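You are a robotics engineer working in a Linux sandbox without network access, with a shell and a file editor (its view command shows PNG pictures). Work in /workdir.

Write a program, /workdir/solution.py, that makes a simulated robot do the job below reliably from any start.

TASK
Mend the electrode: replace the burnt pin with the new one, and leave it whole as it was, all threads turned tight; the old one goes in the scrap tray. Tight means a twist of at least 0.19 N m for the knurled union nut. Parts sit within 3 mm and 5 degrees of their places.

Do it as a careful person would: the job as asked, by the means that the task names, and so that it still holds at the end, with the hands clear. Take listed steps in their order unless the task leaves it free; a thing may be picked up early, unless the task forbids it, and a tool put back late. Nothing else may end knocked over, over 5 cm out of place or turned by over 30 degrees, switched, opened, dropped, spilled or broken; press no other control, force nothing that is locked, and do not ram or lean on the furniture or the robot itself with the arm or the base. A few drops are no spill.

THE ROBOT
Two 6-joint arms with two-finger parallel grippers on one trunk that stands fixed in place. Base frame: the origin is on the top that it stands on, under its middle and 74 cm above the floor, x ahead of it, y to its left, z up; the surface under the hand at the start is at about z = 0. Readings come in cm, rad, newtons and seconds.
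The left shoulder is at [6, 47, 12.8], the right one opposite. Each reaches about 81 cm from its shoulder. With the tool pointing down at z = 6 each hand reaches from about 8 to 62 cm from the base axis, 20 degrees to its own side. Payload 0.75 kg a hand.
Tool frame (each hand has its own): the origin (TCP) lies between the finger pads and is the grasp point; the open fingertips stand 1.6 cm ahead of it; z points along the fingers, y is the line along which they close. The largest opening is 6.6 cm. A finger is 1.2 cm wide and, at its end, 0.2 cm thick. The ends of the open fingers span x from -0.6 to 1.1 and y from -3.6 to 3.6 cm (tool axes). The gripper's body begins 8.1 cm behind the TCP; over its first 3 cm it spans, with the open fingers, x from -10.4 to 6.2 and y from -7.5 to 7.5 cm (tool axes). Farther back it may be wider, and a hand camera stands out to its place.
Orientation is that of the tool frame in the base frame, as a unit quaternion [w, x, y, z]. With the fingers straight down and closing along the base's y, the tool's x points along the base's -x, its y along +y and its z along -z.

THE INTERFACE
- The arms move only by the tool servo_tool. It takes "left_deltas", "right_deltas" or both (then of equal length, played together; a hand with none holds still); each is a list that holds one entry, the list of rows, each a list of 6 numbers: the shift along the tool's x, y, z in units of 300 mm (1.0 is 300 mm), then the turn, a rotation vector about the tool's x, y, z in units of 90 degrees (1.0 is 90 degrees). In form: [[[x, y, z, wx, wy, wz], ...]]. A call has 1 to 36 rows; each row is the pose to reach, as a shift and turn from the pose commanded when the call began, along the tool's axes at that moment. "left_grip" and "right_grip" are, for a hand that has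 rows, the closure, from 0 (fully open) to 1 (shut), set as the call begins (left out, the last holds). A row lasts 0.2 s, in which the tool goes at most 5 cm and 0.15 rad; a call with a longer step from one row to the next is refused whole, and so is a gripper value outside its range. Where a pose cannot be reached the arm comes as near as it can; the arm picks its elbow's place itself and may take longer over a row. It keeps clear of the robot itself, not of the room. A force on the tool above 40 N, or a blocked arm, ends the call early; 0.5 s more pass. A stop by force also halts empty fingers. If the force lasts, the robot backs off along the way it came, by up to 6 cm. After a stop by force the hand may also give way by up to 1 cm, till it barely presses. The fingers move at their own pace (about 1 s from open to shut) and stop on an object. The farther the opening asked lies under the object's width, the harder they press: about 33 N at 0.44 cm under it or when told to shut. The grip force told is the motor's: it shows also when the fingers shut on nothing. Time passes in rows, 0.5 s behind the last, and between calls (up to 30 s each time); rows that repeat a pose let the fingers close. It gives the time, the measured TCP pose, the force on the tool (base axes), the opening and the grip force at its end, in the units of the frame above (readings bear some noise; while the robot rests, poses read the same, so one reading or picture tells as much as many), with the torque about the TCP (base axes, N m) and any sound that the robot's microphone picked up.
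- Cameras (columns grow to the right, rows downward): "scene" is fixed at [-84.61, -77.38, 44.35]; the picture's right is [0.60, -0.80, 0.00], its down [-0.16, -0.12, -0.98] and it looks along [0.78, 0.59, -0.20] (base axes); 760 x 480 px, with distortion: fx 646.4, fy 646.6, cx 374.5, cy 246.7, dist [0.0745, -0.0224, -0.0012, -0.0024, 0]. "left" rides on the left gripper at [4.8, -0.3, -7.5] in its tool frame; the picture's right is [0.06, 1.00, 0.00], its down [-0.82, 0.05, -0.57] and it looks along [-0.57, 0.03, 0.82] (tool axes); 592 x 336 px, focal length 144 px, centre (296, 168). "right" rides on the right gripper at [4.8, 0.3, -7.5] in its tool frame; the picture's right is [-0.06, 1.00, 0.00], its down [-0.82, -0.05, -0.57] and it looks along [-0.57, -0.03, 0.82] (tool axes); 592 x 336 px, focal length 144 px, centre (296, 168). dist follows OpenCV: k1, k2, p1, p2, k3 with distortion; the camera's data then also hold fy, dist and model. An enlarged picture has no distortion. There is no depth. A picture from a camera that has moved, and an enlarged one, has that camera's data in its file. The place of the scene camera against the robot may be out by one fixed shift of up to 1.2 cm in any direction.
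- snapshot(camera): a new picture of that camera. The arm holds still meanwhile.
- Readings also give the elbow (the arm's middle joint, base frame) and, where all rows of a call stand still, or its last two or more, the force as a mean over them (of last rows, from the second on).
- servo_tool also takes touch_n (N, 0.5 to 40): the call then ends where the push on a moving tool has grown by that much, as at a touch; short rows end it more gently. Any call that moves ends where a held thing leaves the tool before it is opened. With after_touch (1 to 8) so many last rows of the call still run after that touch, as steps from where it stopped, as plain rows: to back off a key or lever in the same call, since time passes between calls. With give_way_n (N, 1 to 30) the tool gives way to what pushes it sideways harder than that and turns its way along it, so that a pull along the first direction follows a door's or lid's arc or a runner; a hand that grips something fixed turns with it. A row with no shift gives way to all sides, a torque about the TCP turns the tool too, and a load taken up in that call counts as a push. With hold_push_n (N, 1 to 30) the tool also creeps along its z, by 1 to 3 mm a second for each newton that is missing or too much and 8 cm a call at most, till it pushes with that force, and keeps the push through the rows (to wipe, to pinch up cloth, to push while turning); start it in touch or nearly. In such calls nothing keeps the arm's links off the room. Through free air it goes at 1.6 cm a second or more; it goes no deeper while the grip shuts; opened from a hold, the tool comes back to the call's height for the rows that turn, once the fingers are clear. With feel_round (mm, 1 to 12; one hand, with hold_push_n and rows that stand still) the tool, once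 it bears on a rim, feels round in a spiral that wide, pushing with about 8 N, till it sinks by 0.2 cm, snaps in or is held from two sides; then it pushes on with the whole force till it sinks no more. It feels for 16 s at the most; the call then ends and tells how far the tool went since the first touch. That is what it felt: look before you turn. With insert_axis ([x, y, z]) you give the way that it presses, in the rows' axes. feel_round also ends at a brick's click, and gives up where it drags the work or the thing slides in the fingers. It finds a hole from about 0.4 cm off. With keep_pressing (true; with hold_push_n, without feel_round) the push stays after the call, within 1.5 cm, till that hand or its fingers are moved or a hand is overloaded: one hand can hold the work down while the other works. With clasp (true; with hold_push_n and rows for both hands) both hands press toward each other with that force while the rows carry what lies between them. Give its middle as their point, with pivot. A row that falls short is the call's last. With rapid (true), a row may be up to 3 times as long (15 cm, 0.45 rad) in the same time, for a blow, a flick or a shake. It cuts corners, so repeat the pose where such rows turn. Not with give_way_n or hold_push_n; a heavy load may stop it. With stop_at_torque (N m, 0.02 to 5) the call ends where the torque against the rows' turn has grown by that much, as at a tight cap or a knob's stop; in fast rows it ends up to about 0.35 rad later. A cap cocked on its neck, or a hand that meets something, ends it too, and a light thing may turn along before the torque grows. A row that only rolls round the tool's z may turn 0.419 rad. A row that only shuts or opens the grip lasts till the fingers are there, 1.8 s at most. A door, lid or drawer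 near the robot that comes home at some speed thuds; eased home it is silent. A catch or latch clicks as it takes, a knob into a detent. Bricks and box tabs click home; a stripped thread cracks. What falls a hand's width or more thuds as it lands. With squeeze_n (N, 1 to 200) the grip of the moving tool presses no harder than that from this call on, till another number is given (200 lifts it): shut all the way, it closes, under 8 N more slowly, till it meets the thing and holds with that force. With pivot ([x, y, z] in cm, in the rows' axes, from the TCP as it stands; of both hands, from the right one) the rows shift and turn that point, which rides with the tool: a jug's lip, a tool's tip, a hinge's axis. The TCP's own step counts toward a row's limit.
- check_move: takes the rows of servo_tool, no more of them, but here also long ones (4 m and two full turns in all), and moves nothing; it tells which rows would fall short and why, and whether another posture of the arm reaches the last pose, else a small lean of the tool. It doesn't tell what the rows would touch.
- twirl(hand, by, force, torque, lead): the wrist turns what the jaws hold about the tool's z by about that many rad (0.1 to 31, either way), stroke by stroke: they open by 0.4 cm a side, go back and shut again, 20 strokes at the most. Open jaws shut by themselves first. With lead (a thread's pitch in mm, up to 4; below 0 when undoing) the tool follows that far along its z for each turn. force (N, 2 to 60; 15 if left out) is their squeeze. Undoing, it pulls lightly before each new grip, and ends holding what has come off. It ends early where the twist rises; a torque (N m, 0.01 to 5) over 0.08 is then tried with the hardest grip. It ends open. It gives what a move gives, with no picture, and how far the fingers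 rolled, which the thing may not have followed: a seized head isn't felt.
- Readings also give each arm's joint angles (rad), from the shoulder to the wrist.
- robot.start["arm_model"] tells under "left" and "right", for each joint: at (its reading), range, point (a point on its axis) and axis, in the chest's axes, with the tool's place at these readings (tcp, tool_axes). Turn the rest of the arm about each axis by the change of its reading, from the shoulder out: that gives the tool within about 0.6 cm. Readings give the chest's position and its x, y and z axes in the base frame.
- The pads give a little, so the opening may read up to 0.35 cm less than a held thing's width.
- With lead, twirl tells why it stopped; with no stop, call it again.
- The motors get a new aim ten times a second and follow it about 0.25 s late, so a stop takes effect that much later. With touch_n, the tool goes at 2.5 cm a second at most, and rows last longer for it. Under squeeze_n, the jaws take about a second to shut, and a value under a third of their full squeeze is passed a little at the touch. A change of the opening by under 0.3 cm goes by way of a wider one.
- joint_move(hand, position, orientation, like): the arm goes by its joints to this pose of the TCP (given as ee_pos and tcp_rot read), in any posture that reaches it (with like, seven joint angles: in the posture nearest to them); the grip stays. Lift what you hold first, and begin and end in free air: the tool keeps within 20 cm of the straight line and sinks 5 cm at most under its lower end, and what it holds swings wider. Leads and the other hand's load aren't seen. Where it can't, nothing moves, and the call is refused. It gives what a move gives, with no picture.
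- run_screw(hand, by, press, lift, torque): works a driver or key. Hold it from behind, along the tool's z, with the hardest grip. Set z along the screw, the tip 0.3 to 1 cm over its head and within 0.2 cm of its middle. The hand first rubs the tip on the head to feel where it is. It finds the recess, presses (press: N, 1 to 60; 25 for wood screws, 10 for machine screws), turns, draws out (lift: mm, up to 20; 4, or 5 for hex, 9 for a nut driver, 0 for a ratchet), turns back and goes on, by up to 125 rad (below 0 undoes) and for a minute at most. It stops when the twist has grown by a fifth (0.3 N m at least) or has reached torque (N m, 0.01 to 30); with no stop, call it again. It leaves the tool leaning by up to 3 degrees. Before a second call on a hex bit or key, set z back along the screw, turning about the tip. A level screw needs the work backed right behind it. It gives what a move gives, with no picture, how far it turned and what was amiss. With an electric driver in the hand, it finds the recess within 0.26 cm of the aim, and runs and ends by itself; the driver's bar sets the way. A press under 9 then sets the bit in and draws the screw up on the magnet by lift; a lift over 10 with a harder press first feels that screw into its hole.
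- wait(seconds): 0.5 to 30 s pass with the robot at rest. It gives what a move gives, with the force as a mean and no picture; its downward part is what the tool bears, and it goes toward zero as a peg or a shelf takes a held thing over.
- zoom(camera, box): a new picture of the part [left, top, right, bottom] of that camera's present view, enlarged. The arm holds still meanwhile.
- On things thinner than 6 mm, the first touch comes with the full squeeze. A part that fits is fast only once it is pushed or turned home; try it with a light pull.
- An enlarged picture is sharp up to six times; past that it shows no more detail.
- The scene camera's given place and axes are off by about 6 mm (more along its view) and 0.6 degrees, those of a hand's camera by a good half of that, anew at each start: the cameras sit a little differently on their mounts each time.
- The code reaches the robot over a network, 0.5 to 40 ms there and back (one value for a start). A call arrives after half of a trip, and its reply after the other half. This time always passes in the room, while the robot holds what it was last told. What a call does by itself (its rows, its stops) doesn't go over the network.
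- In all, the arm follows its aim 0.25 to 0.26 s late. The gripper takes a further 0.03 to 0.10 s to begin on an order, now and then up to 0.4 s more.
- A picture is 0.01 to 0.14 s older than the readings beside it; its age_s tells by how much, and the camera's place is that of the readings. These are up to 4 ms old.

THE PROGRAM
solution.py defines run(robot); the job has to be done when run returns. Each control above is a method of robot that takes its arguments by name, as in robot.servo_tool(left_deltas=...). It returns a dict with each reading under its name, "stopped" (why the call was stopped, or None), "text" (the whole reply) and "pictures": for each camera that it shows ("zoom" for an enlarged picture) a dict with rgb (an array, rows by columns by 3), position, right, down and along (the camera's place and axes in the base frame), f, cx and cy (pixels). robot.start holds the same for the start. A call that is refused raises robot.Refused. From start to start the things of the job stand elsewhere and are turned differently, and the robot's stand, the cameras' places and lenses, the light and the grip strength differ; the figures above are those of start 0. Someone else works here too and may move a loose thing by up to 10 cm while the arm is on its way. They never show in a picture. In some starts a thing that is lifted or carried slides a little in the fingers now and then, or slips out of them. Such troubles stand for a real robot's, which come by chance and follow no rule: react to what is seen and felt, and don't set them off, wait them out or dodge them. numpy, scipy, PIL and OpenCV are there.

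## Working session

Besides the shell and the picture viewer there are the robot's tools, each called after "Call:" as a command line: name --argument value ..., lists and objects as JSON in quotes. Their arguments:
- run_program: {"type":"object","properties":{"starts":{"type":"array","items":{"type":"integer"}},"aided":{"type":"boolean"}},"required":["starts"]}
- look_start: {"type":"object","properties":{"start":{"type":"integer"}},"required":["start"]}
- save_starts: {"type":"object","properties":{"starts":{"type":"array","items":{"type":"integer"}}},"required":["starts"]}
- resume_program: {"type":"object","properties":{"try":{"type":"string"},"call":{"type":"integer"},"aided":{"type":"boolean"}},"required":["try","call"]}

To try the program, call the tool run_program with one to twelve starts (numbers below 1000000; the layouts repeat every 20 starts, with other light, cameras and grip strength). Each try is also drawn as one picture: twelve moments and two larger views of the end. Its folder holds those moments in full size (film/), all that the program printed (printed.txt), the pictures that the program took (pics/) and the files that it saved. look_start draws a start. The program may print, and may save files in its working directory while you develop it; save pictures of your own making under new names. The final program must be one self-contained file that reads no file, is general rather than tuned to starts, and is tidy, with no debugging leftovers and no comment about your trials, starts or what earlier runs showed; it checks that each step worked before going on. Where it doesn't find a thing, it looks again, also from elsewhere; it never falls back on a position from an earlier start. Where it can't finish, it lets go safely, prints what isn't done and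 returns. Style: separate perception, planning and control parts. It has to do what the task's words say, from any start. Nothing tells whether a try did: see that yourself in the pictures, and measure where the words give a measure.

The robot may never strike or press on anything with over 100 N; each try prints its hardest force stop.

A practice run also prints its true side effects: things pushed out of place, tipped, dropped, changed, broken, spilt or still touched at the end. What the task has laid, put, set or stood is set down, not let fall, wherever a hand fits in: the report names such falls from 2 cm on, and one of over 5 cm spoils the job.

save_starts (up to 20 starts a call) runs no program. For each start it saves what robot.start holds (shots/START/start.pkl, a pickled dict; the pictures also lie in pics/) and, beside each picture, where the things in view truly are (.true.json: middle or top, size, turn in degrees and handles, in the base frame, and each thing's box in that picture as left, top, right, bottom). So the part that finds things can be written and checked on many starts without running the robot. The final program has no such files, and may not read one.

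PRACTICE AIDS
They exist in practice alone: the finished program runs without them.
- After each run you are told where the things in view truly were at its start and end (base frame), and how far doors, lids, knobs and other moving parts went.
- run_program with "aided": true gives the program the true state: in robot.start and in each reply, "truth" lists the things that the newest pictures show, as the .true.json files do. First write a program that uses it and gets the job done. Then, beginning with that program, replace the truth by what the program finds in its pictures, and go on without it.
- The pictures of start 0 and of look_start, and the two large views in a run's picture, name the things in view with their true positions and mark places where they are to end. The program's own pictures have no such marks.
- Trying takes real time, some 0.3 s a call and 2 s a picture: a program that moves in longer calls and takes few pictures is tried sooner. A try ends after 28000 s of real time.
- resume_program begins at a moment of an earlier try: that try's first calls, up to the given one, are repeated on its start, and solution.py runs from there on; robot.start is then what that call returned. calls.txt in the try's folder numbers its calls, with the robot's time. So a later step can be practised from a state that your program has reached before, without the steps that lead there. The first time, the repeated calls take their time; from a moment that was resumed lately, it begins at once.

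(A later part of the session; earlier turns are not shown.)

```bash
cd /workdir && cat src/80_job.py src/90_run.py
```

```text
# --------------------------------------------------------------------------------------------------
# Control: the job
# --------------------------------------------------------------------------------------------------

PITCH = 0.15              # of the union nut's thread
THREAD_START = 7.35       # height of the nut's foot where its thread takes
THREAD_DEGREES = 1440     # from there to its seat
STROKE = (-145, 35)       # the hand's turns against the arm's heading between which it works the nut
SNUG = 0.2                # twist reading (N m) that stands out from the wrist's own friction
TIGHT, TIGHT_AT_SLIP = 0.45, 0.33  # twist readings: the 0.19 N m asked for, that friction, and a margin

# Heights of a part's foot on its way into the electrode; the first is clear of it, the last is where it rests.
WAYS_IN = {NEW_PIN: (8.4, 6.8, NEW_PIN.seat), HEAD: (11.9, 10.5, 9.3, 8.0, HEAD.seat),
           NUT: (11.6, 10.2, 9.1, 8.1, THREAD_START + 0.1)}


class Job:
    def __init__(self, robot):
        self.link = Link(robot)
        self.arm, self.idle_arm = Arm(self.link, "right"), Arm(self.link, "left")
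        self.eye = Eye(self.arm)
        self.plan = Planner(self.arm.calibration, self.eye.map)
        self.on_electrode = {part: part.seat for part in (NUT, HEAD, BURNT_PIN)}  # with the heights of their feet
        self.places, self.tray, self.failed_grasps = {}, None, []

    # Getting about

    def go(self, goal):
        for T in self.plan.route(self.arm.pose(), goal):
            self.arm.travel(T)

    def heading(self):
        return self.plan.azimuth(AXIS)

    def lookouts(self):
        """Poses from which the camera sees the table, one part after the other."""
        heading = self.heading()
        for along, across, turn in ((-6, 0, 0), (-16, 0, 0), (-8, 3, 70), (-8, 0, -70), (6, 0, 0), (-24, -8, -60),
                                    (-14, 0, 150), (10, -6, -50)):
            yield self.plan.hover(along * direction(heading) + across * direction(heading + 90), 24, turn)

    # Finding the welder

    def park_idle_arm(self):
        shoulder = self.idle_arm.kinematics.shoulder
        self.idle_arm.travel(hand_down((shoulder[0] + 20, shoulder[1] - 4, SAFE_HEIGHT + 1), -10))

    def find_welder(self):
        calibration = self.arm.calibration
        for x, y, heading in ((17, -10, 0), (26, -12, 0), (14, -22, 60), (14, -4, -30)):
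            calibration.start_from(AXIS, 0)
            self.arm.travel(self.plan.within_reach(hand_down((x, y, SAFE_HEIGHT), heading)))
            if not calibration.sights:
                self.eye.sight_fingers()
            for place, _ in welder_candidates(self.eye.picture())[:2]:
                calibration.start_from(AXIS, 0)
                self.arm.travel(self.plan.hover(place, SAFE_HEIGHT, back=4))
                for closer, turn in welder_candidates(self.eye.picture()):
                    if norm((closer - place)[:2]) < 9:
                        calibration.start_from(closer, turn)
                        if self.eye.sight_welder(assembled_outline, search=True):
                            return
                        break
        raise Trouble("the welder was not found")

    def calibrate(self):
        """Looks at the welder from several sides, and at the table round it."""
        sights = 0
        for height, turn, back in ((23, 0, 2), (21, -75, -1), (15, -60, 0), (17, 50, 0), (15, 0, -1), (14, -15, 0)):
            self.arm.travel(self.plan.hover(AXIS, height, turn, back))
            sights += self.eye.sight_welder(assembled_outline)
            if all(sight[0] is not None for sight in self.arm.calibration.sights):
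                self.eye.sight_fingers()
            if height > 16:
                found = tray_place(self.eye.overview())
                self.tray = found[0] if found else self.tray
        if sights < 3:
            raise Trouble("the welder does not look as it should")

    # Taking parts off the electrode

    def draw_out(self, rises):
        """Lifts the held part straight up, a little at a time, so that nothing jams."""
        start, part = self.arm.pose(), self.arm.part
        for rise in rises:
            goal = shifted(start, rise * UP)
            for _ in range(3):
                miss = self.arm.glide(goal)
                if miss[2] < -0.9:
                    self.arm.glide(start)
                    self.arm.open()
                    raise Trouble(f"the {part.name} does not come free")
                self.arm.learn_sag(goal, 0.5)
                if norm(miss[:2]) < 0.08 + 0.04 * rise:
                    break
        del self.on_electrode[part]

    def take_off(self, part):
        """Lifts a loose part off the electrode, if the fingers find it there."""
        level = self.on_electrode[part]
        T = tool_over(UP * (level + part.grip), self.heading())
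        self.go(shifted(T, 4.5 * UP))
        self.arm.open(part.width + 2.6)
        self.arm.settle(shifted(T, 2 * UP), 0.2)
        self.arm.settle(T)
        if self.arm.grasp(part, pose(UP * level)):
            self.draw_out((0.8, 1.6, 2.5, 3.4, 5.0) if part is HEAD else (1.0, 2.4, 4.0))
        else:
            del self.on_electrode[part]

    def nut_grip(self, level, turn):
        return tool_over(UP * (level + NUT.grip), self.heading() + turn)

    def grasp_nut(self, level, turn):
        self.arm.settle(self.nut_grip(level, turn), 0.15)
        return self.arm.grasp(NUT, pose(UP * level))

    def turn_nut(self, levels, turns):
        """Glides round the electrode's axis, from the first level and turn to the second."""
        count = int(np.ceil(abs(turns[1] - turns[0]) / 6))
        self.arm.glide_through([self.nut_grip(level, turn) for level, turn in
                                np.linspace(*zip(levels, turns), count + 1)[1:]])

    def unscrew_nut(self):
        """Undoes the nut half a turn at a time, pulling lightly, until it follows the pull."""
        level, (first, last) = self.on_electrode[NUT], STROKE
        self.go(shifted(self.nut_grip(level, first), 6 * UP))
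        self.arm.open()
        self.arm.settle(shifted(self.nut_grip(level, first), 2.5 * UP), 0.25)
        for _ in range(16):
            if not self.grasp_nut(level, first):
                del self.on_electrode[NUT]
                return
            start = self.arm.pose()[2, 3] - NUT.grip
            self.turn_nut((start, start + 0.5), STROKE)
            if self.arm.pose()[2, 3] - NUT.grip > start + 0.3:
                self.draw_out((1.2, 2.6, 5.0))
                return
            self.arm.glide(self.nut_grip(start + PITCH / 2, last))
            self.arm.open()
            self.arm.roll(first - last)
            level = self.on_electrode[NUT] = min(level + PITCH / 2, THREAD_START)
        raise Trouble("the union nut does not come off")

    # Setting parts down on the table

    def find_room(self, part, held):
        """A placing for a part that is, or will be, held in that way. Looks round the table if need be."""
        for lookout in self.lookouts():
            placing = self.plan.placing(part, held)
            if placing:
                return placing
            self.go(lookout)
            self.eye.overview()
        raise Trouble("there is no room on the table")

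    def approach_room(self):
        """Carries the held part to a placing that still looks free from close by."""
        for _ in range(4):
            placing = self.find_room(self.arm.part, self.arm.held)
            self.go(self.plan.hover(placing.place, CARRY_HEIGHT, back=4))
            self.eye.overview()
            if self.plan.drawback(self.arm.part, self.arm.held, placing) < np.inf:
                return placing
        raise Trouble("no place on the table stays free")

    def lower_onto(self, T):
        """Glides down to a pose, and on till the hand bears on something. Returns the pose of that touch."""
        for depth in (0.35, 0.8, 1.3):
            if self.arm.glide(shifted(T, -depth * UP))[2] > 0.2:
                return pose(np.r_[T[:2, 3], self.arm.pose()[2, 3]], T[:3, :3])
        raise Trouble("the hand did not feel the table")

    def set_down(self):
        """Sets the held part on the table, as nearly upright as the hand can turn it."""
        part = self.arm.part
        placing = self.approach_room()
        self.eye.sight_held()
        T = tool_setting(part, self.arm.held, placing.place, placing.heading, placing.lean)
        self.go(shifted(T, 3 * UP))
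        if bare_share(self.eye.picture(), placing.place, 2.6) < 0.85:
            raise Trouble("the place on the table is no longer free")
        self.arm.settle(shifted(T, 1.2 * UP), 0.25)
        T = self.lower_onto(T)
        self.arm.glide(T)
        self.arm.open()
        self.places[part] = placing.place
        self.arm.glide(shifted(T, (max(part.height, 2 * part.radius) - tip_height(T) + 1.2) * UP), 0.5)

    # Finding and fetching loose parts

    def search(self, part):
        """Looks for a part on the table: first where it was, then from place after place."""
        known = [self.plan.hover(self.places[part], CARRY_HEIGHT + 1, back=1)] if part in self.places else []
        for lookout in known + list(self.lookouts()):
            self.go(lookout)
            candidates = [blob for blob in part_candidates(self.eye.overview(), part)
                          if self.plan.approachable(blob.place) and not on_welder(blob.place)]
            for blob in sorted(candidates, key=lambda blob: -blob.area)[:3]:
                self.go(self.plan.hover(blob.place, CARRY_HEIGHT + 1, back=1))
                sighting = self.eye.sight_part(part, blob.place, 2.5)
                if sighting:
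                    self.places[part] = part.middle(sighting.pose)
                    return sighting
        raise Trouble(f"the {part.name} was not found")

    def pick_up(self, part, P, grasp):
        """Takes a resting part, looking again at each stage of the way down."""
        T, top = grasp.T, P[2, 3] + part.depth(-P[:3, 2])
        high, low = top + 1.2 - tip_height(T), max(0, 1.3 - tip_height(T))
        self.go(self.plan.within_reach(shifted(T, (high + 2) * UP)))
        self.arm.open(grasp.opening)
        for rise, tolerance in ((high, 0.25), (low, 0.12)):
            self.arm.settle(shifted(T, rise * UP), tolerance)
            now = self.eye.follow_part(part, P)
            if now is None:
                raise Trouble(f"the {part.name} is no longer where it was")
            shift = (part.middle(now) - part.middle(P)) * (1, 1, 0)
            T, P = shifted(T, shift), shifted(P, shift)
        if norm((T - self.arm.pose())[:2, 3]) > 0.2:
            self.arm.settle(shifted(T, low * UP))
        if not grasp.upright and low > 0.6:
            touch = self.lower_onto(shifted(T, -tip_height(T) * UP))
            debug("touch", tip_height(touch))
            T, P = shifted(T, tip_height(touch) * UP), shifted(P, tip_height(touch) * UP)
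        if low > 0:
            self.arm.glide(T)
        if not self.arm.grasp(part, P, grasp.upright):
            self.arm.glide(shifted(T, high * UP), 0.5)
            raise Trouble(f"the fingers did not get the {part.name}")
        self.arm.glide(shifted(T, 1.5 * UP), 0.5)

    def take_from_table(self, part):
        """Finds a part and picks it up. Tells whether the hand holds it upright."""
        sighting = self.search(part)
        self.eye.map_round(part, sighting.pose)
        grasp = self.plan.grasp(part, sighting, self.failed_grasps)
        if not grasp.upright and part is not BURNT_PIN:
            self.find_room(part, inv(grasp.T) @ sighting.pose)
        self.failed_grasps.append(grasp.T)
        self.pick_up(part, sighting.pose, grasp)
        self.failed_grasps.pop()
        return grasp.upright

    def fetch(self, part):
        """Takes a part from the table, upright. One that has fallen over is stood up first, a turn at a time."""
        for _ in range(6):
            if self.take_from_table(part):
                return
            self.set_down()
        raise Trouble(f"the {part.name} could not be stood up")

    # The scrap tray

    def find_tray(self):
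        """Goes to where the camera sees all of the scrap tray, and notes its middle."""
        heading = self.heading()
        places = [along * direction(heading) + across * direction(heading + 90)
                  for along, across in ((12, 0), (8, 14), (8, -14), (-14, 0))]
        for place in places if self.tray is None else [self.tray] + places:
            for _ in range(3):
                self.go(self.plan.view(place, 33))
                found = tray_place(self.eye.overview())
                debug("tray", place, found)
                if not found:
                    break
                place, whole = found
                if whole:
                    self.tray = place
                    return
        raise Trouble("the scrap tray was not found")

    def lay_in_tray(self):
        T = self.plan.tray_pose(self.arm.held, self.tray)
        self.go(self.plan.within_reach(shifted(T, (CARRY_HEIGHT - 1 - T[2, 3]) * UP)))
        self.eye.sight_held()
        T = self.plan.tray_pose(self.arm.held, self.tray)
        self.arm.travel(shifted(T, 4 * UP))
        self.arm.settle(shifted(T, 1.4 * UP), 0.3)
        if colour_share(self.eye.picture(), "red", circle(4.0, 0.4, ANY, 60, self.tray)[:, :3]) < 0.9:
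            self.arm.travel(shifted(T, 4 * UP))
            raise Trouble("the scrap tray is no longer where it was")
        self.arm.glide(shifted(T, -0.1 * UP))
        self.arm.open(self.arm.width + 2)
        self.places[BURNT_PIN] = self.tray
        self.arm.travel(shifted(T, 5 * UP))

    # Putting parts on the electrode

    def over_axis(self, height):
        return tool_holding(self.arm.held, UP * height, self.heading())

    def sink_to(self, height, press):
        """Lowers the held part's foot to a height, feeling round if it is held up. Tells whether it got there."""
        for radius in (0.0, 0.25, 0.5):
            if radius:
                self.arm.feel_round(self.over_axis(max(self.arm.foot()[2] - 0.45, height - press)), radius)
            self.arm.glide(self.over_axis(height - press), 0.15)
            debug("  foot", self.arm.foot(), "for", height)
            if self.arm.foot()[2] < height + (0.6 if press == 0 else 1.3 if self.arm.part is NEW_PIN else 0.3):
                return True
        return False

    def insert(self):
        """Puts the held part on the electrode's axis, as far down as it goes without turning."""
        part = self.arm.part
        clear, *way, rest = WAYS_IN[part]
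        self.go(self.over_axis(clear + 1.5))
        self.eye.sight_held()
        self.arm.settle(self.over_axis(clear), 0.08)
        tell(self.link, self.arm)
        sunk = all(self.sink_to(height, 0.0) for height in way) and self.sink_to(rest, 0.4)
        if not sunk and self.arm.foot()[2] > rest + 1.2:
            self.arm.glide(self.over_axis(clear + 1))
            raise Trouble(f"the {part.name} does not go into its place")
        self.on_electrode[part] = rest

    def let_go(self):
        """Eases the press, opens the fingers and lifts them clear."""
        T, part = self.arm.pose(), self.arm.part
        self.arm.glide(T)
        self.arm.open(part.width + 2.6)
        self.arm.glide(shifted(T, 4.5 * UP), 0.5)

    def look_at_electrode(self, part):
        """The height of a part's foot on the electrode, or None if it does not show there."""
        self.arm.open()
        self.go(self.plan.hover(AXIS, 15, back=2.5))
        self.eye.sight_welder(welder_outline)
        return self.eye.sight_seated(part)

    def check_seat(self, part):
        """Looks whether a part sits as low on the electrode as it should."""
        height = self.look_at_electrode(part)
        if height is None:
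            raise Trouble(f"the {part.name} does not show on the electrode")
        if height > part.seat + (0.6 if part is NEW_PIN else 0.28):
            self.on_electrode[part] = height
            raise Trouble(f"the {part.name} sits {height - part.seat:.1f} cm too high")

    def screw_on_nut(self):
        """Runs the held nut down its thread and tightens it."""
        last, first = STROKE
        turn, turned, twists, slips = 0.0, 0.0, [0.0], 0
        while turned < THREAD_DEGREES + 1000:
            level = self.on_electrode[NUT] = max(THREAD_START - PITCH * turned / 360, NUT.seat)
            if not self.arm.part:
                self.arm.roll(first - turn)
                turn = first
                if not self.grasp_nut(level, turn):
                    raise Trouble("the fingers did not get the union nut")
            step = min(1.5 if max(twists[-12:]) > SNUG else 45 if turned < THREAD_DEGREES - 200 else 10, turn - last)
            aim = level - (0.25 if turned < 720 else 0.05)
            self.turn_nut((aim, aim), (turn, turn - step))
            turn, turned, twist = turn - step, turned + step, self.arm.twist(3 if self.arm.twist() > SNUG else 1)
            twists.append(twist)
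            slipped = norm(apply(self.arm.pose(), PAD_MIDDLE)[:2]) > 0.45 and twist > SNUG
            debug("screw", turned, "twist", twist, "lag", (self.arm.joints() - self.arm.aim)[5] * 1e3, apply(self.arm.pose(), PAD_MIDDLE), self.arm.opening())
            slips += slipped
            done = twist > TIGHT or (slips > 1 and twist > TIGHT_AT_SLIP)
            if done or slipped or turn <= last:
                self.arm.glide(self.arm.pose())
                self.arm.open()
            if done:
                self.arm.glide(shifted(self.arm.pose(), 5 * UP), 0.5)
                if turned < THREAD_DEGREES - 400:
                    raise Trouble("the union nut binds before it is down")
                print(f"The union nut is tight: the wrist read {twist:.2f} N m.")
                return
        self.arm.open()
        raise Trouble("the union nut does not take its thread")

    # The steps

    def clear_electrode_of(self, part):
        """Takes a part into the hand if it sits on the electrode."""
        if part in self.on_electrode:
            self.unscrew_nut() if part is NUT else self.take_off(part)

    def put_aside(self, part):
        self.clear_electrode_of(part)
        if self.arm.part:
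            self.set_down()
        self.search(part)

    def tray_is_filled(self):
        self.find_tray()
        contents = tray_contents(self.eye.picture(self.tray, 20))
        debug("contents", contents)
        return contents > 1.5

    def scrap_burnt_pin(self):
        if self.tray_is_filled() and BURNT_PIN in self.places and not self.arm.part:
            return
        self.clear_electrode_of(BURNT_PIN)
        if not self.arm.part:
            self.take_from_table(BURNT_PIN)
        self.lay_in_tray()
        if not self.tray_is_filled():
            raise Trouble("the burnt pin does not show in the scrap tray")

    def fit(self, part):
        """Puts a part on the electrode. If a try has failed, the next begins from the table again."""
        self.clear_electrode_of(part)
        if self.arm.part:
            self.set_down()
        self.fetch(part)
        self.insert()
        self.screw_on_nut() if part is NUT else self.let_go()
        self.check_seat(part)

    def look_after(self, drop):
        """Finds out whether a part that has slipped out of the fingers has fallen onto the electrode."""
        height = self.look_at_electrode(drop.part)
        self.on_electrode.pop(drop.part, None)
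        self.places[drop.part] = drop.place
        if height is not None:
            self.on_electrode[drop.part] = height

    def attempt(self, step, *arguments):
        """Does a step, beginning it anew from what is then found if something goes wrong. Tells whether it worked."""
        drop = None
        for _ in range(8):
            try:
                if self.arm.part in self.on_electrode:
                    self.arm.open()
                if drop:
                    self.look_after(drop)
                    drop = None
                step(*arguments)
                return True
            except Trouble as trouble:
                print(f"Trouble: {trouble}.")
                debug("TROUBLE", trouble, self.link.readings['time'])
                drop = trouble if isinstance(trouble, Dropped) else drop
        return False

    def withdraw(self):
        """Sets down what the hand still holds, and takes the hand well clear."""
        if self.arm.part:
            self.set_down()
        self.go(self.plan.within_reach(pose(np.r_[self.arm.pose()[:2, 3], SAFE_HEIGHT], self.arm.pose()[:3, :3])))


def run(robot):
    job = Job(robot)
    steps = [("parking the idle arm", job.park_idle_arm), ("finding the welder", job.find_welder),
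             ("measuring the welder's place", job.calibrate), ("taking off the union nut", job.put_aside, NUT),
             ("taking off the head", job.put_aside, HEAD), ("scrapping the burnt pin", job.scrap_burnt_pin),
             ("fitting the new pin", job.fit, NEW_PIN), ("fitting the head", job.fit, HEAD),
             ("tightening the union nut", job.fit, NUT)]
    while steps and job.attempt(*steps[0][1:]):
        checkpoint(job.link, job, steps[0][0])
        steps.pop(0)
    if not job.attempt(job.withdraw):
        steps.append(("taking the hand clear",))
    print("Not done: " + ", ".join(name for name, *_ in steps) + "." if steps else "The electrode is mended.")
```

```bash
cd /workdir && cat src/60_arm.py src/70_eye.py dev/dbg.py dev/log.sh
```

```text
# --------------------------------------------------------------------------------------------------
# Control: one arm
# --------------------------------------------------------------------------------------------------

class Link:
    """The robot, with its latest readings."""

    def __init__(self, robot):
        self.robot = robot
        self.readings = dict(robot.start)

    def call(self, name, **arguments):
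        try:
            reply = getattr(self.robot, name)(**arguments)
        except self.robot.Refused as refusal:
            raise Trouble(f"the robot refused a call: {refusal}") from refusal
        self.readings.update(reply)
        return reply


class Arm:
    """Moves a soft, sticky arm to true poses in the bench frame.

    The joints trail their aim by friction and by a sag. A slight tremble of the aim overcomes the
    friction; the sag is learnt in free air, and the arm aims beyond its goal by as much.
    """

    TREMBLE = np.array([0.009, 0.02, -0.012, 0.005, 0.007, 0.012])
    FADE = (1.0, 0.9, 0.8, 0.7, 0.55, 0.0)
    ROW_TURN = 0.13

    def __init__(self, link, side):
        self.link, self.side = link, side
        start = link.readings
        chest = pose(start["chest position"], np.array(start["chest axes"], float).T)
        self.kinematics = Kinematics(start["arm_model"][side], chest)
        mount = inv(self.reported()) @ Picture(start["pictures"][side]).reported
        self.calibration = Calibration(self.kinematics, mount)
        self.sag = np.array([0.0, 0.012, 0.01, 0.0, 0.0, 0.0])
        self.aim = self.joints() - self.sag
        self.part = self.held = self.width = None  # what the fingers hold, its pose in the tool's frame and its width

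    def reading(self, name):
        return self.link.readings[f"{self.side}_{name}"]

    def reported(self):
        w, x, y, z = self.reading("tcp_rot")
        return pose(self.reading("ee_pos"), Rotation.from_quat([x, y, z, w]).as_matrix())

    def joints(self):
        return np.array(self.reading("joint angles"))[Kinematics.JOINTS]

    def opening(self):
        return self.reading("grip_width")

    def pose(self):
        """The tool's true pose."""
        return self.calibration.correction(self.joints()) @ self.reported()

    def aim_for(self, T):
        q = self.calibration.joints_for(T)
        if not self.kinematics.allows(q):
            raise Trouble(f"the {self.side} arm does not reach {np.round(T[:3, 3])}")
        return q - self.sag

    def play(self, aims, **options):
        """Runs through a list of joint aims, one row each."""
        for first in range(0, len(aims), 36):
            batch, origin = aims[first:first + 36], inv(self.kinematics.forward(self.aim))
            rows = [untwist(origin @ self.kinematics.forward(q)) / np.repeat([30, np.pi / 2], 3) for q in batch]
            reply = self.link.call("servo_tool", **{f"{self.side}_deltas": [np.array(rows).tolist()]}, **options)
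            short = "out of reach" in reply["text"]
            if reply["stopped"]:
                self.link.call("wait", seconds=1.5)
            self.aim = self.joints() - self.sag if short or reply["stopped"] else batch[-1].copy()
            if self.part and self.opening() < 0.7 * self.width:
                part, self.part = self.part, None
                raise Dropped(part, self.pose()[:3, 3])
            if reply["stopped"]:
                raise Trouble(f"the {self.side} arm was stopped: {reply['stopped']}")
            if short:
                raise Trouble(f"the {self.side} arm fell short of its goal")

    def line(self, goal, step):
        """Joint aims that take the tool straight from the present aim to the goal, while the wrist turns evenly."""
        start, end = (self.kinematics.forward(q)[:3, 3] for q in (self.aim, goal))
        count = int(np.ceil(max(norm(end - start) / step, np.abs(goal - self.aim).sum() / self.ROW_TURN, 1)))
        aims = [self.kinematics.placed(self.aim + share * (goal - self.aim), start + share * (end - start))
                for share in np.arange(1, count + 1) / count]
        if any(aim is None for aim in aims):
            raise Trouble(f"the {self.side} arm has no straight way")
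        return aims

    def travel(self, T, step=2.0):
        """Goes straight to a pose through free air, to within a centimetre."""
        aims = self.line(self.aim_for(T), step)
        self.play(aims + aims[-1:])

    def roll(self, degrees):
        """Turns the empty hand about its fingers' direction, counterclockwise as seen from behind."""
        count = int(np.ceil(abs(degrees) / 21))
        self.play([self.aim - np.r_[np.zeros(5), np.radians(degrees) * (k + 1) / count] for k in range(count)])

    def tremble(self, aims):
        shares = [1.0] * len(aims) + list(self.FADE)
        aims = aims + aims[-1:] * len(self.FADE)
        self.play([aim + self.TREMBLE * share * (-1) ** k for k, (aim, share) in enumerate(zip(aims, shares))])

    def glide(self, T, step=0.25):
        """Goes slowly and straight to a pose, yielding to what it touches. Returns how far off it stays."""
        self.tremble(self.line(self.aim_for(T), step))
        debug("glide", T[:3, 3], "miss", self.pose()[:3, 3] - T[:3, 3], np.degrees(difference(T, self.pose())[3:]))
        return self.pose()[:3, 3] - T[:3, 3]

    def glide_through(self, poses):
        self.tremble([self.aim_for(T) for T in poses])

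    def feel_round(self, T, radius):
        """Glides in a widening spiral round a pose, and back to it."""
        shares = np.linspace(0, 1, 28)
        self.glide_through([shifted(T, radius * share ** 0.6 * direction(900 * share)) for share in shares] + [T, T])

    def twist(self, samples=1):
        """The torque (N m) with which something resists a clockwise turn of the hand, as seen from above."""
        torques = [self.reading("torque")[2]]
        while len(torques) < samples:
            self.link.call("wait", seconds=0.5)
            torques.append(self.reading("torque")[2])
        return np.mean(torques)

    def learn_sag(self, T, gain):
        self.sag += gain * self.kinematics.step(self.joints(), difference(T, self.pose()), damping=2.0)

    def settle(self, T, tolerance=0.1, step=0.5, tries=6):
        """Brings the tool to a pose in free air, to within the tolerance (cm) if it can."""
        for _ in range(tries):
            miss = self.glide(T, step)
            if norm(miss) > 2.2:
                raise Trouble("something is in the hand's way")
            self.learn_sag(T, 0.9 if norm(miss) > 0.25 else 0.5)
            if norm(miss * (1, 1, 0.5)) < tolerance:
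                break
        debug("  sag", self.sag * 1e3)

    def open(self, opening=FULL_OPENING):
        self.part = None
        self.play([self.aim] * 6, **{f"{self.side}_grip": float(np.clip(1 - opening / FULL_OPENING, 0, 1))})

    def grasp(self, part, P, upright=True):
        """Shuts the fingers on a part that has the pose P, and tells whether they have got it."""
        before = self.opening()
        self.open(0.0)
        debug("shut", self.opening())
        if self.opening() < 0.6 or (upright and abs(self.opening() - part.width) > 0.15 + 0.05 * part.width):
            self.open(before)
            return False
        self.part, self.held, self.width = part, inv(self.pose()) @ P, self.opening()
        self.held[1, 3] -= part.middle(self.held)[1]
        return True

    def foot(self):
        """Where the held part's foot is."""
        return (self.pose() @ self.held)[:3, 3]


# --------------------------------------------------------------------------------------------------
# Perception: looking through the hand's camera
# --------------------------------------------------------------------------------------------------

class Eye:
    """Takes pictures from where the arm stands, and keeps the calibration and the map up to date."""

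    def __init__(self, arm):
        self.arm, self.link, self.calibration = arm, arm.link, arm.calibration
        self.lens = self.link.readings["pictures"][arm.side]
        self.table = None
        self.map = TableMap()

    def picture(self, target=None, width=None, with_load=False):
        """A wide picture, or an enlarged one that shows so many centimetres round a point."""
        arm, lens = self.arm, self.lens
        if target is None:
            data = self.link.call("snapshot", camera=arm.side)["pictures"][arm.side]
        else:
            x, y, depth = apply(inv(arm.pose() @ self.calibration.mount()), target)
            size, scale = np.array(lens["rgb"].shape[1::-1]), lens["f"] / max(depth, 1.0)
            part = size * np.clip(width * scale / size[1], 1 / 6, 1)
            corner = np.clip(np.array([x, y]) * scale + (lens["cx"], lens["cy"]) - part / 2, 0, size - part)
            box = np.round(np.r_[corner, corner + part]).astype(int).tolist()
            data = self.link.call("zoom", camera=arm.side, box=box)["pictures"]["zoom"]
        picture = Picture(data)
        self.calibration.mounts.append(inv(arm.reported()) @ picture.reported)
        picture.camera = self.calibration.camera(arm.joints(), picture.reported)
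        for hull in finger_hulls(arm.opening()):
            picture.mask(apply(inv(self.calibration.mount()), hull), 3)
        if arm.part and not with_load:
            picture.mask(apply(inv(self.calibration.mount()) @ arm.held, arm.part.hull()), 3)
        if self.table is None and target is None:
            self.table = table_tones(picture)
        picture.table = self.table
        keep(arm, data, picture)
        return picture

    def overview(self):
        picture = self.picture()
        self.map.add(picture)
        return picture

    def map_round(self, part, P):
        """Maps what lies round a part, without the part itself."""
        picture = self.picture()
        self.map.add(picture, near(part.silhouette(picture, P), 2))

    def sight_fingers(self):
        """Refines the camera's seat by the open fingertips."""
        picture = self.picture(apply(self.arm.pose(), (0, 0, 1.2)), 6.4)
        picture.masked[:] = 0
        outline = finger_outline(self.arm.opening())
        expected = inv(self.calibration.mount())
        T = slide_outline(picture, expected, lambda eye: outline, 44, [pose(UP * z) for z in (-0.5, 0, 0.5)])
        T = pose(apply(T, UP) - expected[:3, 2], expected[:3, :3])
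        fit = fit_outline(picture, T, lambda eye: outline, [0.5] * 3 + [0.004] * 3, expected=expected)
        debug("fingers", fit.share, untwist(inv(expected) @ fit.T))
        if fit.share > 0.8:
            fit.information[3:], fit.information[:, 3:] = 0, 0
            self.calibration.add_sight(fit)
        return fit.share > 0.8

    def sight_welder(self, model, search=False):
        """Refines the calibration by the welder's edges. A search allows for its place to be only guessed."""
        picture = self.picture((0, 0, 3), 22 if search else 16)
        T = expected = inv(picture.camera) @ self.calibration.welder()
        if search:
            variants = [twist((0, 0, z, 0, 0, turn)) for z in (-1, 0, 1) for turn in np.linspace(-0.35, 0.35, 15)]
            T = slide_outline(picture, T, model, 60, variants)
        else:
            T = slide_outline(picture, T, model, 20)
        tilts = np.linspace(-0.15, 0.15, 5) if search else (-0.05, 0, 0.05)
        fit = max((fit_outline(picture, T @ twist((0, 0, 0, a, b, 0)), model, [2.0] * 3 + [0.1] * 3)
                   for a in tilts for b in tilts), key=lambda fit: fit.count)
        debug("welder", fit.share, fit.count, untwist(inv(expected) @ fit.T) * [1, 1, 1, 57.3, 57.3, 57.3])
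        if fit.share > 0.7 and fit.count > 80:
            self.calibration.add_sight(fit, self.arm.joints(), picture.reported)
        return fit.share > 0.7 and fit.count > 80

    def sight_part(self, part, near, within):
        """The part as it rests on the table within some distance of a place, or None."""
        picture = self.picture(np.r_[near[:2], part.height / 2], 2 * within + 7)
        found = [resting_pose(picture, part, blob) for blob in part_candidates(picture, part)
                 if norm((blob.place - near)[:2]) < within + 1]
        best = max(found, key=lambda sighting: sighting.merit, default=None)
        debug("sight", part.name, best and (best.pose[:3, 3], best.tilt, round(best.merit, 2)))
        return best if best and best.merit > 0.55 else None

    def follow_part(self, part, P):
        return followed_pose(self.picture(part.middle(P), 9), part, P)

    def sight_held(self):
        """Follows the held part's slide in the fingers."""
        arm, part = self.arm, self.arm.part
        picture = self.picture(apply(arm.pose() @ arm.held, UP * part.height * 0.6), 5.8, with_load=True)
        arm.held = shifted(arm.held, slide_in_fingers(picture, part, inv(self.calibration.mount()), arm.held))

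    def sight_seated(self, part):
        """The height of a part's foot on the electrode, or None if it does not show there."""
        return height_on_axis(self.picture(UP * (part.seat + part.height), 8), part)

import pickle
np.set_printoptions(precision=2, suppress=True, linewidth=200)
_out = open('out.txt', 'w')
_pics = []
def debug(*a):
    print(*[round(float(x), 3) if isinstance(x, (float, np.floating)) else x for x in a], file=_out, flush=True)
def keep(arm, data, picture):
    _pics.append(dict(data=data, side=arm.side, camera=picture.camera, tool=arm.pose(), opening=arm.opening(), mount=arm.calibration.mount(), joints=arm.joints(), table=picture.table, part=arm.part and arm.part.name, held=arm.held,
                      truth=arm.link.readings.get('truth'), bench=arm.calibration.bench(), call=_n[0]))
    debug('  pic', len(_pics) - 1, 'call', _n[0])
    pickle.dump(_pics[-1], open('p%03d.pkl' % (len(_pics) - 1), 'wb')); _pics[-1] = None
_n = [0]
_call = Link.call
def _logged(self, name, **k):
    r = _call(self, name, **k); _n[0] += 1
    std = ('stops so far', 'time', 'left_', 'right_', 'chest ', 'right joints', 'left joints')
    extra = [l for l in r['text'].split('\n') if not l.startswith(std)]
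    if name not in ('zoom', 'snapshot') and (extra or r['stopped']):
        debug('   [%d %s]' % (_n[0], name), r['stopped'], '|', ' / '.join(extra)[:600])
    return r
Link.call = _logged
def truth(link, name):
    for t in link.readings.get('truth') or []:
        if t['name'] == name and 'centre' in t: return t
def state(a, tag=''):
    T = a.pose(); debug(tag, 't', a.link.readings['time'], 'p', T[:3, 3], 'z', T[:3, 2] * 57.3, 'roll', a.joints()[5], 'F', a.reading('wrist_force'), a.reading('torque'), 'w', a.opening(), a.reading('finger_force'))
_TN={'union nut':'knurled union nut'}
def tell(link, arm):
    t = arm.part and truth(link, _TN.get(arm.part.name, arm.part.name))
    if t:
        c = np.array(t['centre']) - np.round(arm.calibration.bench()[:3, 3] * (1, 1, 0) / 5 - (0.6, 0, 0)) * 5 - (3, 0, 0)
        debug('   truth', t['centre'], 'tilt', t['tilt'], 'true-believed', c - arm.part.middle(arm.pose() @ arm.held))
import io
class _P(pickle.Pickler):
    def persistent_id(self, o):
        if isinstance(o, type) and globals().get(o.__name__) is o and o.__module__ == Link.__module__: return o.__name__
        if o is _robot[0]: return '@robot'
        for n in ('NUT','HEAD','NEW_PIN','BURNT_PIN'):
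            if o is globals()[n]: return n
        if callable(o) and getattr(o, '__module__', None) == Link.__module__ and hasattr(o, '__code__'): return o.__name__
    def reducer_override(self, o):
        if type(o).__module__ == Link.__module__ and not isinstance(o, type) and not callable(o): return (object.__new__, (type(o),), o.__dict__)
        return NotImplemented
class _U(pickle.Unpickler):
    def persistent_load(self, n): return _robot[0] if n == '@robot' else globals()[n]
_robot = [object()]
def checkpoint(link, obj, tag=''):
    _robot[0] = link.robot
    _P(open('ck%d.pkl' % _n[0], 'wb')).dump((_n[0], obj)); debug('CHECKPOINT', _n[0], tag)
def restore(robot, path):
    _robot[0] = robot
    _n[0], obj = _U(open('/workdir/runs/' + path + '.pkl', 'rb')).load()
    return obj
def scene_zoom(link, P, half=56):
    d=_scene[0]; q=np.array([d['right'],d['down'],d['along']])@(np.array(P)-d['position']); u=q[:2]/q[2]*d['f']+[d['cx'],d['cy']]
    link.call('zoom',camera='scene',box=[int(u[0]-half),int(u[1]-half*.63),int(u[0]+half),int(u[1]+half*.63)])
_scene = [None]
#!/bin/bash
# log.sh run [from-pattern] [n]
sed -n "/${2:-CHECKPOINT}/,\$p" /workdir/runs/$1/out.txt | grep -E '^(sight|grasp|placing|TROUBLE|RESULT|CHECK|touch|shut|follow|   \[|held|seated|contents|tray)' | sed 's/np.float64//g; s/array//g; s/np.int64//g; s/electrode //; s/union //' | cut -c1-170 | head -${3:-60}
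```

```bash
cd /workdir && cat src/35_finding.py src/40_calibration.py
```

```text
# --------------------------------------------------------------------------------------------------
# Perception: finding things by their colour and shape
# --------------------------------------------------------------------------------------------------

def disc(radius):
    return cv2.getStructuringElement(cv2.MORPH_ELLIPSE, (2 * int(radius) + 1,) * 2)


def near(mask, radius):
    return cv2.dilate(np.uint8(mask), disc(radius)) > 0


def table_tones(picture):
    """The tones of the bare table, from a wide picture taken from high above it."""
    steps = np.linspace(-20, 20, 41)
    below = picture.camera[:3, 3] * (1, 1, 0) + np.array([(x, y, 0) for x in steps for y in steps])
    pixels = picture.pixels_of(below)
    return np.median(picture.sample(pixels[picture.shows(pixels)][None])[0], axis=0)


def colour_mask(picture, colour):
    tones = cv2.GaussianBlur(picture.tones, (0, 0), 1.2) if colour == "table" else picture.tones
    bright, red, yellow = np.moveaxis(tones - picture.table, 2, 0)
    strength, hue = np.hypot(red, yellow), np.degrees(np.arctan2(yellow, red))
    if colour == "brass":
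        mask = (strength > 0.2) & (hue > 45) & (hue < 85)
    elif colour == "copper":
        mask = (strength > 0.3) & (hue > 11) & (hue < 40)
    elif colour == "metal":
        mask = (strength > 0.25) & (hue > 11) & (hue < 85)
    elif colour == "red":
        mask = (strength > 0.45) & (np.abs(hue) < 10)
    elif colour == "cream":
        mask = (yellow > 0.07) & (red > 0.025) & (bright > -0.1) & ~near(strength > 0.24, 2)
        mask |= near(mask, 0.5 * picture.f / picture.camera[2, 3]) & (picture.rgb.max(2) > 225) & (strength < 0.24)
    elif colour == "brown":
        mask = (red > 0.075) & (hue > 0) & (hue < 42) & (bright < 0.1) & ~near(strength > 0.42, 3)
    else:
        mask = (strength < 0.06) & (bright < 0.5) & (bright > -0.6)
    return np.uint8(mask & (picture.masked == 0))


@dataclass
class Blob:
    """A patch of one colour: its points on a level plane, their middle and its area (cm2)."""
    mask: np.ndarray
    points: np.ndarray
    place: np.ndarray
    area: float


def blobs(picture, colour, height, least_area):
    mask = cv2.morphologyEx(colour_mask(picture, colour), cv2.MORPH_CLOSE, disc(1))
    found = []
    for contour in cv2.findContours(mask, cv2.RETR_EXTERNAL, cv2.CHAIN_APPROX_SIMPLE)[0]:
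        if cv2.contourArea(contour) < 6:
            continue
        filled = cv2.drawContours(np.zeros_like(mask), [contour], 0, 1, -1) > 0
        pixels = np.argwhere(filled)[:, ::-1]
        place = picture.on_level(pixels.mean(0), height)
        seen = apply(inv(picture.camera), place)
        area = len(pixels) * (seen[2] / picture.f) ** 2 * seen[2] / norm(seen)
        if area > least_area and norm(seen) < 80:
            found.append(Blob(filled, picture.on_level(pixels, height), place, area))
    return found


def colour_share(picture, colour, points):
    """How many of those points that the picture shows have the colour."""
    pixels = picture.pixels_of(points)
    x, y = np.round(pixels[picture.shows(pixels)]).astype(int).T
    return colour_mask(picture, colour)[y, x].mean() if len(x) else 0.0


def bare_share(picture, place, radius):
    """How much of a ring round a place shows bare table."""
    return colour_share(picture, "table", circle(radius, 0, ANY, 60, place)[:, :3])


def welder_candidates(picture):
    """Places and headings of what could be the welder, the likeliest first."""
    found = []
    for blob in blobs(picture, "metal", 5.0, 15):
        bare = bare_share(picture, blob.place, 10.0)
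        if blob.area < 110 and bare > 0.5:
            long_side = np.linalg.eigh(np.cov(blob.points[:, :2].T))[1][:, 1]
            found.append((bare ** 3 * min(blob.area, 35), blob.place, wrap(2 * (heading_of(long_side) - 90)) / 2))
    return [(place, heading) for _, place, heading in sorted(found, key=lambda item: -item[0])]


def tray_place(picture):
    """The middle of the scrap tray and whether all of it shows, or None."""
    found = blobs(picture, "red", 2.0, 25)
    if not found:
        return None
    tray = max(found, key=lambda blob: blob.area)
    middle, size, _ = cv2.minAreaRect(np.float32(tray.points[:, :2]))
    return np.r_[middle, 0.0], min(size) > 10.1 and max(size) > 13.3


def tray_contents(picture):
    """The area (cm2) that things cover inside the scrap tray."""
    found = blobs(picture, "red", 0.5, 25)
    if not found:
        return 0.0
    tray = max(found, key=lambda blob: blob.area)
    inside = cv2.fillConvexPoly(np.zeros_like(picture.masked), cv2.convexHull(np.argwhere(tray.mask)[:, ::-1]), 1)
    covered = cv2.erode(inside, disc(4)) & (1 - colour_mask(picture, "red")) & (picture.masked == 0)
    return tray.area * cv2.morphologyEx(covered, cv2.MORPH_OPEN, disc(2)).sum() / tray.mask.sum()


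def on_welder(place):
    return (np.abs(place[0]) < 4.6) & (np.abs(place[1]) < 8.0)


def part_candidates(picture, part):
    """Blobs that have a part's colour and about its size."""
    largest = 2.6 * part.radius * max(part.height, 2 * part.radius) + 2
    return [blob for blob in blobs(picture, part.colour, part.height / 2, 0.9 * part.radius ** 2)
            if blob.area < largest and bare_share(picture, blob.place, part.radius + 3.0) > 0.3]


@dataclass
class Sighting:
    """A part's pose in the bench frame, the tilt at which it rests, and how well the picture agrees."""
    pose: np.ndarray
    tilt: float
    merit: float


def fit_at_rest(picture, part, P):
    """Slides and turns a resting part's pose onto the edges. Returns it with the share of edges found."""
    upward = np.abs(P[2, :3])
    spread = np.r_[0.5 - 0.4 * upward, 0.005 + 0.2 * upward]
    fit = fit_outline(picture, inv(picture.camera) @ P, part.outline, spread, (8, 5, 4, 3))
    return picture.camera @ fit.T, fit.share


def followed_pose(picture, part, P):
    """The pose of a part that is expected to rest within a centimetre of P, or None."""
    reach = 2 * int(0.5 * picture.f / norm(picture.camera[:3, 3] - P[:3, 3]))
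    slid = picture.camera @ slide_outline(picture, inv(picture.camera) @ P, part.outline, reach)
    middle = picture.on_level(picture.pixels_of(part.middle(slid)), part.middle(P)[2])
    P, share = fit_at_rest(picture, part, shifted(P, middle - part.middle(P)))
    shape = part.silhouette(picture, P)
    coloured = colour_mask(picture, part.colour)[shape].mean() if shape.any() else 0.0
    debug("follow", part.name, P[:3, 3], share, coloured)
    return P if share > 0.42 and coloured > 0.15 else None


def slide_in_fingers(picture, part, tool, held):
    """How far a held part has clearly slid, in the tool's frame; tool is that frame in the camera's."""
    def fit(slide):
        return fit_outline(picture, tool @ shifted(held, slide), part.outline, [0.06] * 3 + [0.02] * 3, (8, 5, 3))

    slides = [(0, 0, z) for z in np.arange(0.2, 1.7, 0.15)] + [(x, 0, 0) for x in (-0.6, -0.45, -0.3, 0.3, 0.45, 0.6)]
    share, slide = max((fit(slide).share * (0.85 if slide[0] else 1), slide) for slide in slides)
    debug("held", part.name, fit((0, 0, 0)).share, share, np.array(slide))
    return np.array(slide) * (fit((0, 0, 0)).share < 0.75 * share)


def height_on_axis(picture, part):
    """The height of the foot of a part that sits upright on the electrode, or None."""
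    beneath = [(1.5, 4.0, 7.5)] + [(0.5, 7.5, 11.2)] * (part in (HEAD, NUT)) + [(1.2, 7.5, 9.7)] * (part is NUT)

    def fit(height):
        def outline(eye):
            rows = part.outline(eye)
            return rows[~behind_cylinders(rows[:, :3] + height * UP, eye + height * UP, beneath)]
        return fit_outline(picture, inv(picture.camera) @ pose(height * UP), outline, (0.03, 0.03, 0.1, 0.01, 0.01, 0.01), (6, 4, 3))

    best = max((fit(part.seat + rise) for rise in np.arange(-0.2, 2.5, 0.2)), key=lambda fit: fit.share)
    debug("seated", part.name, (picture.camera @ best.T)[:3, 3], best.share)
    return (picture.camera @ best.T)[2, 3] if best.share > {NEW_PIN: 0.4, BURNT_PIN: 0.8}.get(part, 0.62) else None


def resting_pose(picture, part, blob):
    """The way of lying on the table that explains a blob best."""
    def overlap(P):
        shape = part.silhouette(picture, P)
        return (shape & blob.mask).sum() / (shape | blob.mask).sum()

    def centred(tilt, heading):
        P = part.at_rest(blob.place, tilt, heading)
        for _ in range(2):
            shape = np.argwhere(part.silhouette(picture, P))[:, ::-1]
            if len(shape):
                P = shifted(P, blob.place - picture.on_level(shape.mean(0), blob.place[2]))
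        return P

    sightings = []
    for tilt in part.rests:
        for headings in (range(0, 180, 15), range(180, 360, 15)) if 0 < tilt < 180 else ([0],):
            P, share = fit_at_rest(picture, part, max((centred(tilt, heading) for heading in headings), key=overlap))
            sightings.append(Sighting(P, tilt, overlap(P) * (0.5 + 0.5 * share)))
    debug("   rests", [(s.tilt, round(float(s.merit), 2)) for s in sightings])
    return max(sightings, key=lambda sighting: sighting.merit)


class TableMap:
    """How far each place on the table lies from any thing, and from tall things, by the latest pictures."""

    CELL, HALF = 0.5, 45

    def __init__(self):
        steps = np.arange(-self.HALF, self.HALF + 0.01, self.CELL)
        self.shape = (len(steps), len(steps))
        self.places = np.stack(np.meshgrid(steps, steps, 0.0, indexing="ij"), -1).reshape(-1, 3)
        self.bare, self.taken = np.zeros((2, len(self.places)), np.uint8)
        self.room, self.room_from_tall = np.zeros((2, len(self.places)))

    def add(self, picture, left_out=False):
        """Takes in a wide picture; the pixels that are left out count as bare table."""
        pixels, seen = picture.pixels_of(self.places), apply(inv(picture.camera), self.places)
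        shown = picture.shows(pixels) & (seen[:, 2] > 1) & (norm(seen, axis=1) < 2.2 * picture.camera[2, 3])
        shown &= ~behind_cylinders(self.places, picture.camera[:3, 3], [(2.6, 0, 11.5)])
        x, y = np.round(pixels[shown]).astype(int).T
        self.bare[shown] = cv2.medianBlur(colour_mask(picture, "table") | left_out, 3)[y, x]
        self.taken[shown] = 1 - self.bare[shown]
        self.bare[on_welder(self.places.T)] = 0
        bulky = cv2.morphologyEx(self.taken.reshape(self.shape), cv2.MORPH_CLOSE, disc(2))
        bulky = cv2.morphologyEx(bulky, cv2.MORPH_OPEN, disc(6))
        _, labels, stats, _ = cv2.connectedComponentsWithStats(bulky)
        sizes = np.maximum(stats[:, cv2.CC_STAT_WIDTH], stats[:, cv2.CC_STAT_HEIGHT]) * self.CELL
        tall = bulky & (sizes[labels] > 22) & (labels != labels.ravel()[self.index((0, 0))])
        bare, inside, outside = (cv2.distanceTransform(mask.reshape(self.shape), cv2.DIST_L2, 5).ravel() * self.CELL
                                 for mask in (self.bare, tall, 1 - tall))
        self.room, self.room_from_tall = bare, np.minimum(outside, 99) - inside

    def room_at(self, points):
        return self.room[self.index(points)]

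    def index(self, points):
        cells = np.round((np.asarray(points)[..., :2] + self.HALF) / self.CELL).astype(int)
        cells = np.clip(cells, 0, self.shape[0] - 1)
        return cells[..., 0] * self.shape[0] + cells[..., 1]


# --------------------------------------------------------------------------------------------------
# Perception: where a hand truly is
# --------------------------------------------------------------------------------------------------

class Calibration:
    """Maps an arm's readings to the bench frame: the base frame, moved to the table under the electrode.

    The unknowns are the six joints' offsets, the camera's seat on its mount, and the welder's place
    and turn. Every sight of the welder or of the hand's own fingers refines them.
    """

    SPREAD = np.r_[0.012, 0.012, 0.012, 0.05, 0.05, 0.06, [0.3] * 3, [0.004] * 3, 3.0, 3.0, 0.4, 0.15]
    JITTER = np.r_[[0.025] * 3, [0.001] * 3]

    def __init__(self, kinematics, mount):
        self.kinematics = kinematics
        self.mounts = [mount]
        self.guess = np.zeros(16)
        self.state = np.zeros(16)
        self.sights = []

    def start_from(self, place, heading):
        self.guess[12:] = (place[0], place[1], 0.0, np.radians(heading))
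        self.sights = [sight for sight in self.sights if sight[0] is None]
        self.state = self.guess.copy()
        self.solve()

    def bench(self, state=None):
        """The bench frame in the base frame."""
        return pose((self.state if state is None else state)[12:15])

    def welder(self, state=None):
        """The welder's pose in the bench frame."""
        return pose(R=rotation(UP * (self.state if state is None else state)[15]))

    def correction(self, q, state=None):
        """Takes a pose that is read at the joint angles q to the true pose in the bench frame."""
        state = self.state if state is None else state
        return inv(self.bench(state)) @ self.kinematics.forward(q + state[:6]) @ inv(self.kinematics.forward(q))

    def mount(self, state=None):
        """The camera in the tool's frame."""
        state = self.state if state is None else state
        first = self.mounts[0]
        mean = np.mean([untwist(inv(first) @ mount) for mount in self.mounts], axis=0)
        return first @ twist(mean) @ twist(state[6:12])

    def camera(self, q, reported, state=None):
        state = self.state if state is None else state
        return self.correction(q, state) @ reported @ twist(state[6:12])

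    def joints_for(self, T):
        """The joint readings at which the tool truly has the pose T, or None."""
        q = self.kinematics.inverse(self.bench() @ T)
        return None if q is None else q - self.state[:6]

    def add_sight(self, fit, q=None, reported=None):
        """Takes in a fit of the welder, or (with no joint angles) a fit of the fingers."""
        lever = np.eye(6)
        lever[:3, 3:] = np.cross(np.eye(3), inv(fit.T)[:3, 3] * 0.5).T
        jitter = lever @ np.diag(self.JITTER ** 2) @ lever.T
        information = fit.information @ inv(np.eye(6) + jitter @ fit.information)
        values, vectors = np.linalg.eigh((information + information.T) / 2)
        self.sights.append((q, reported, inv(fit.T), (vectors * np.sqrt(np.maximum(values, 0))).T))
        self.solve()

    def misses(self, state):
        tool, welder = inv(self.mount(state)), self.welder(state)
        return [root @ untwist(measured @ (tool if q is None else inv(self.camera(q, reported, state)) @ welder))
                for q, reported, measured, root in self.sights]

    def solve(self):
        for _ in range(3 if self.sights else 0):
            misses = np.array(self.misses(self.state))
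            weight = np.repeat(1 / (1 + (misses ** 2).sum(1) / 60), 6)
            J = np.array([np.ravel(self.misses(self.state + step)) - misses.ravel()
                          for step in np.eye(16) * 1e-5]).T / 1e-5
            prior = self.SPREAD ** -2
            self.state -= np.linalg.solve(J.T @ (J * weight[:, None]) + np.diag(prior),
                                          J.T @ (weight * misses.ravel()) + prior * (self.state - self.guess))
```

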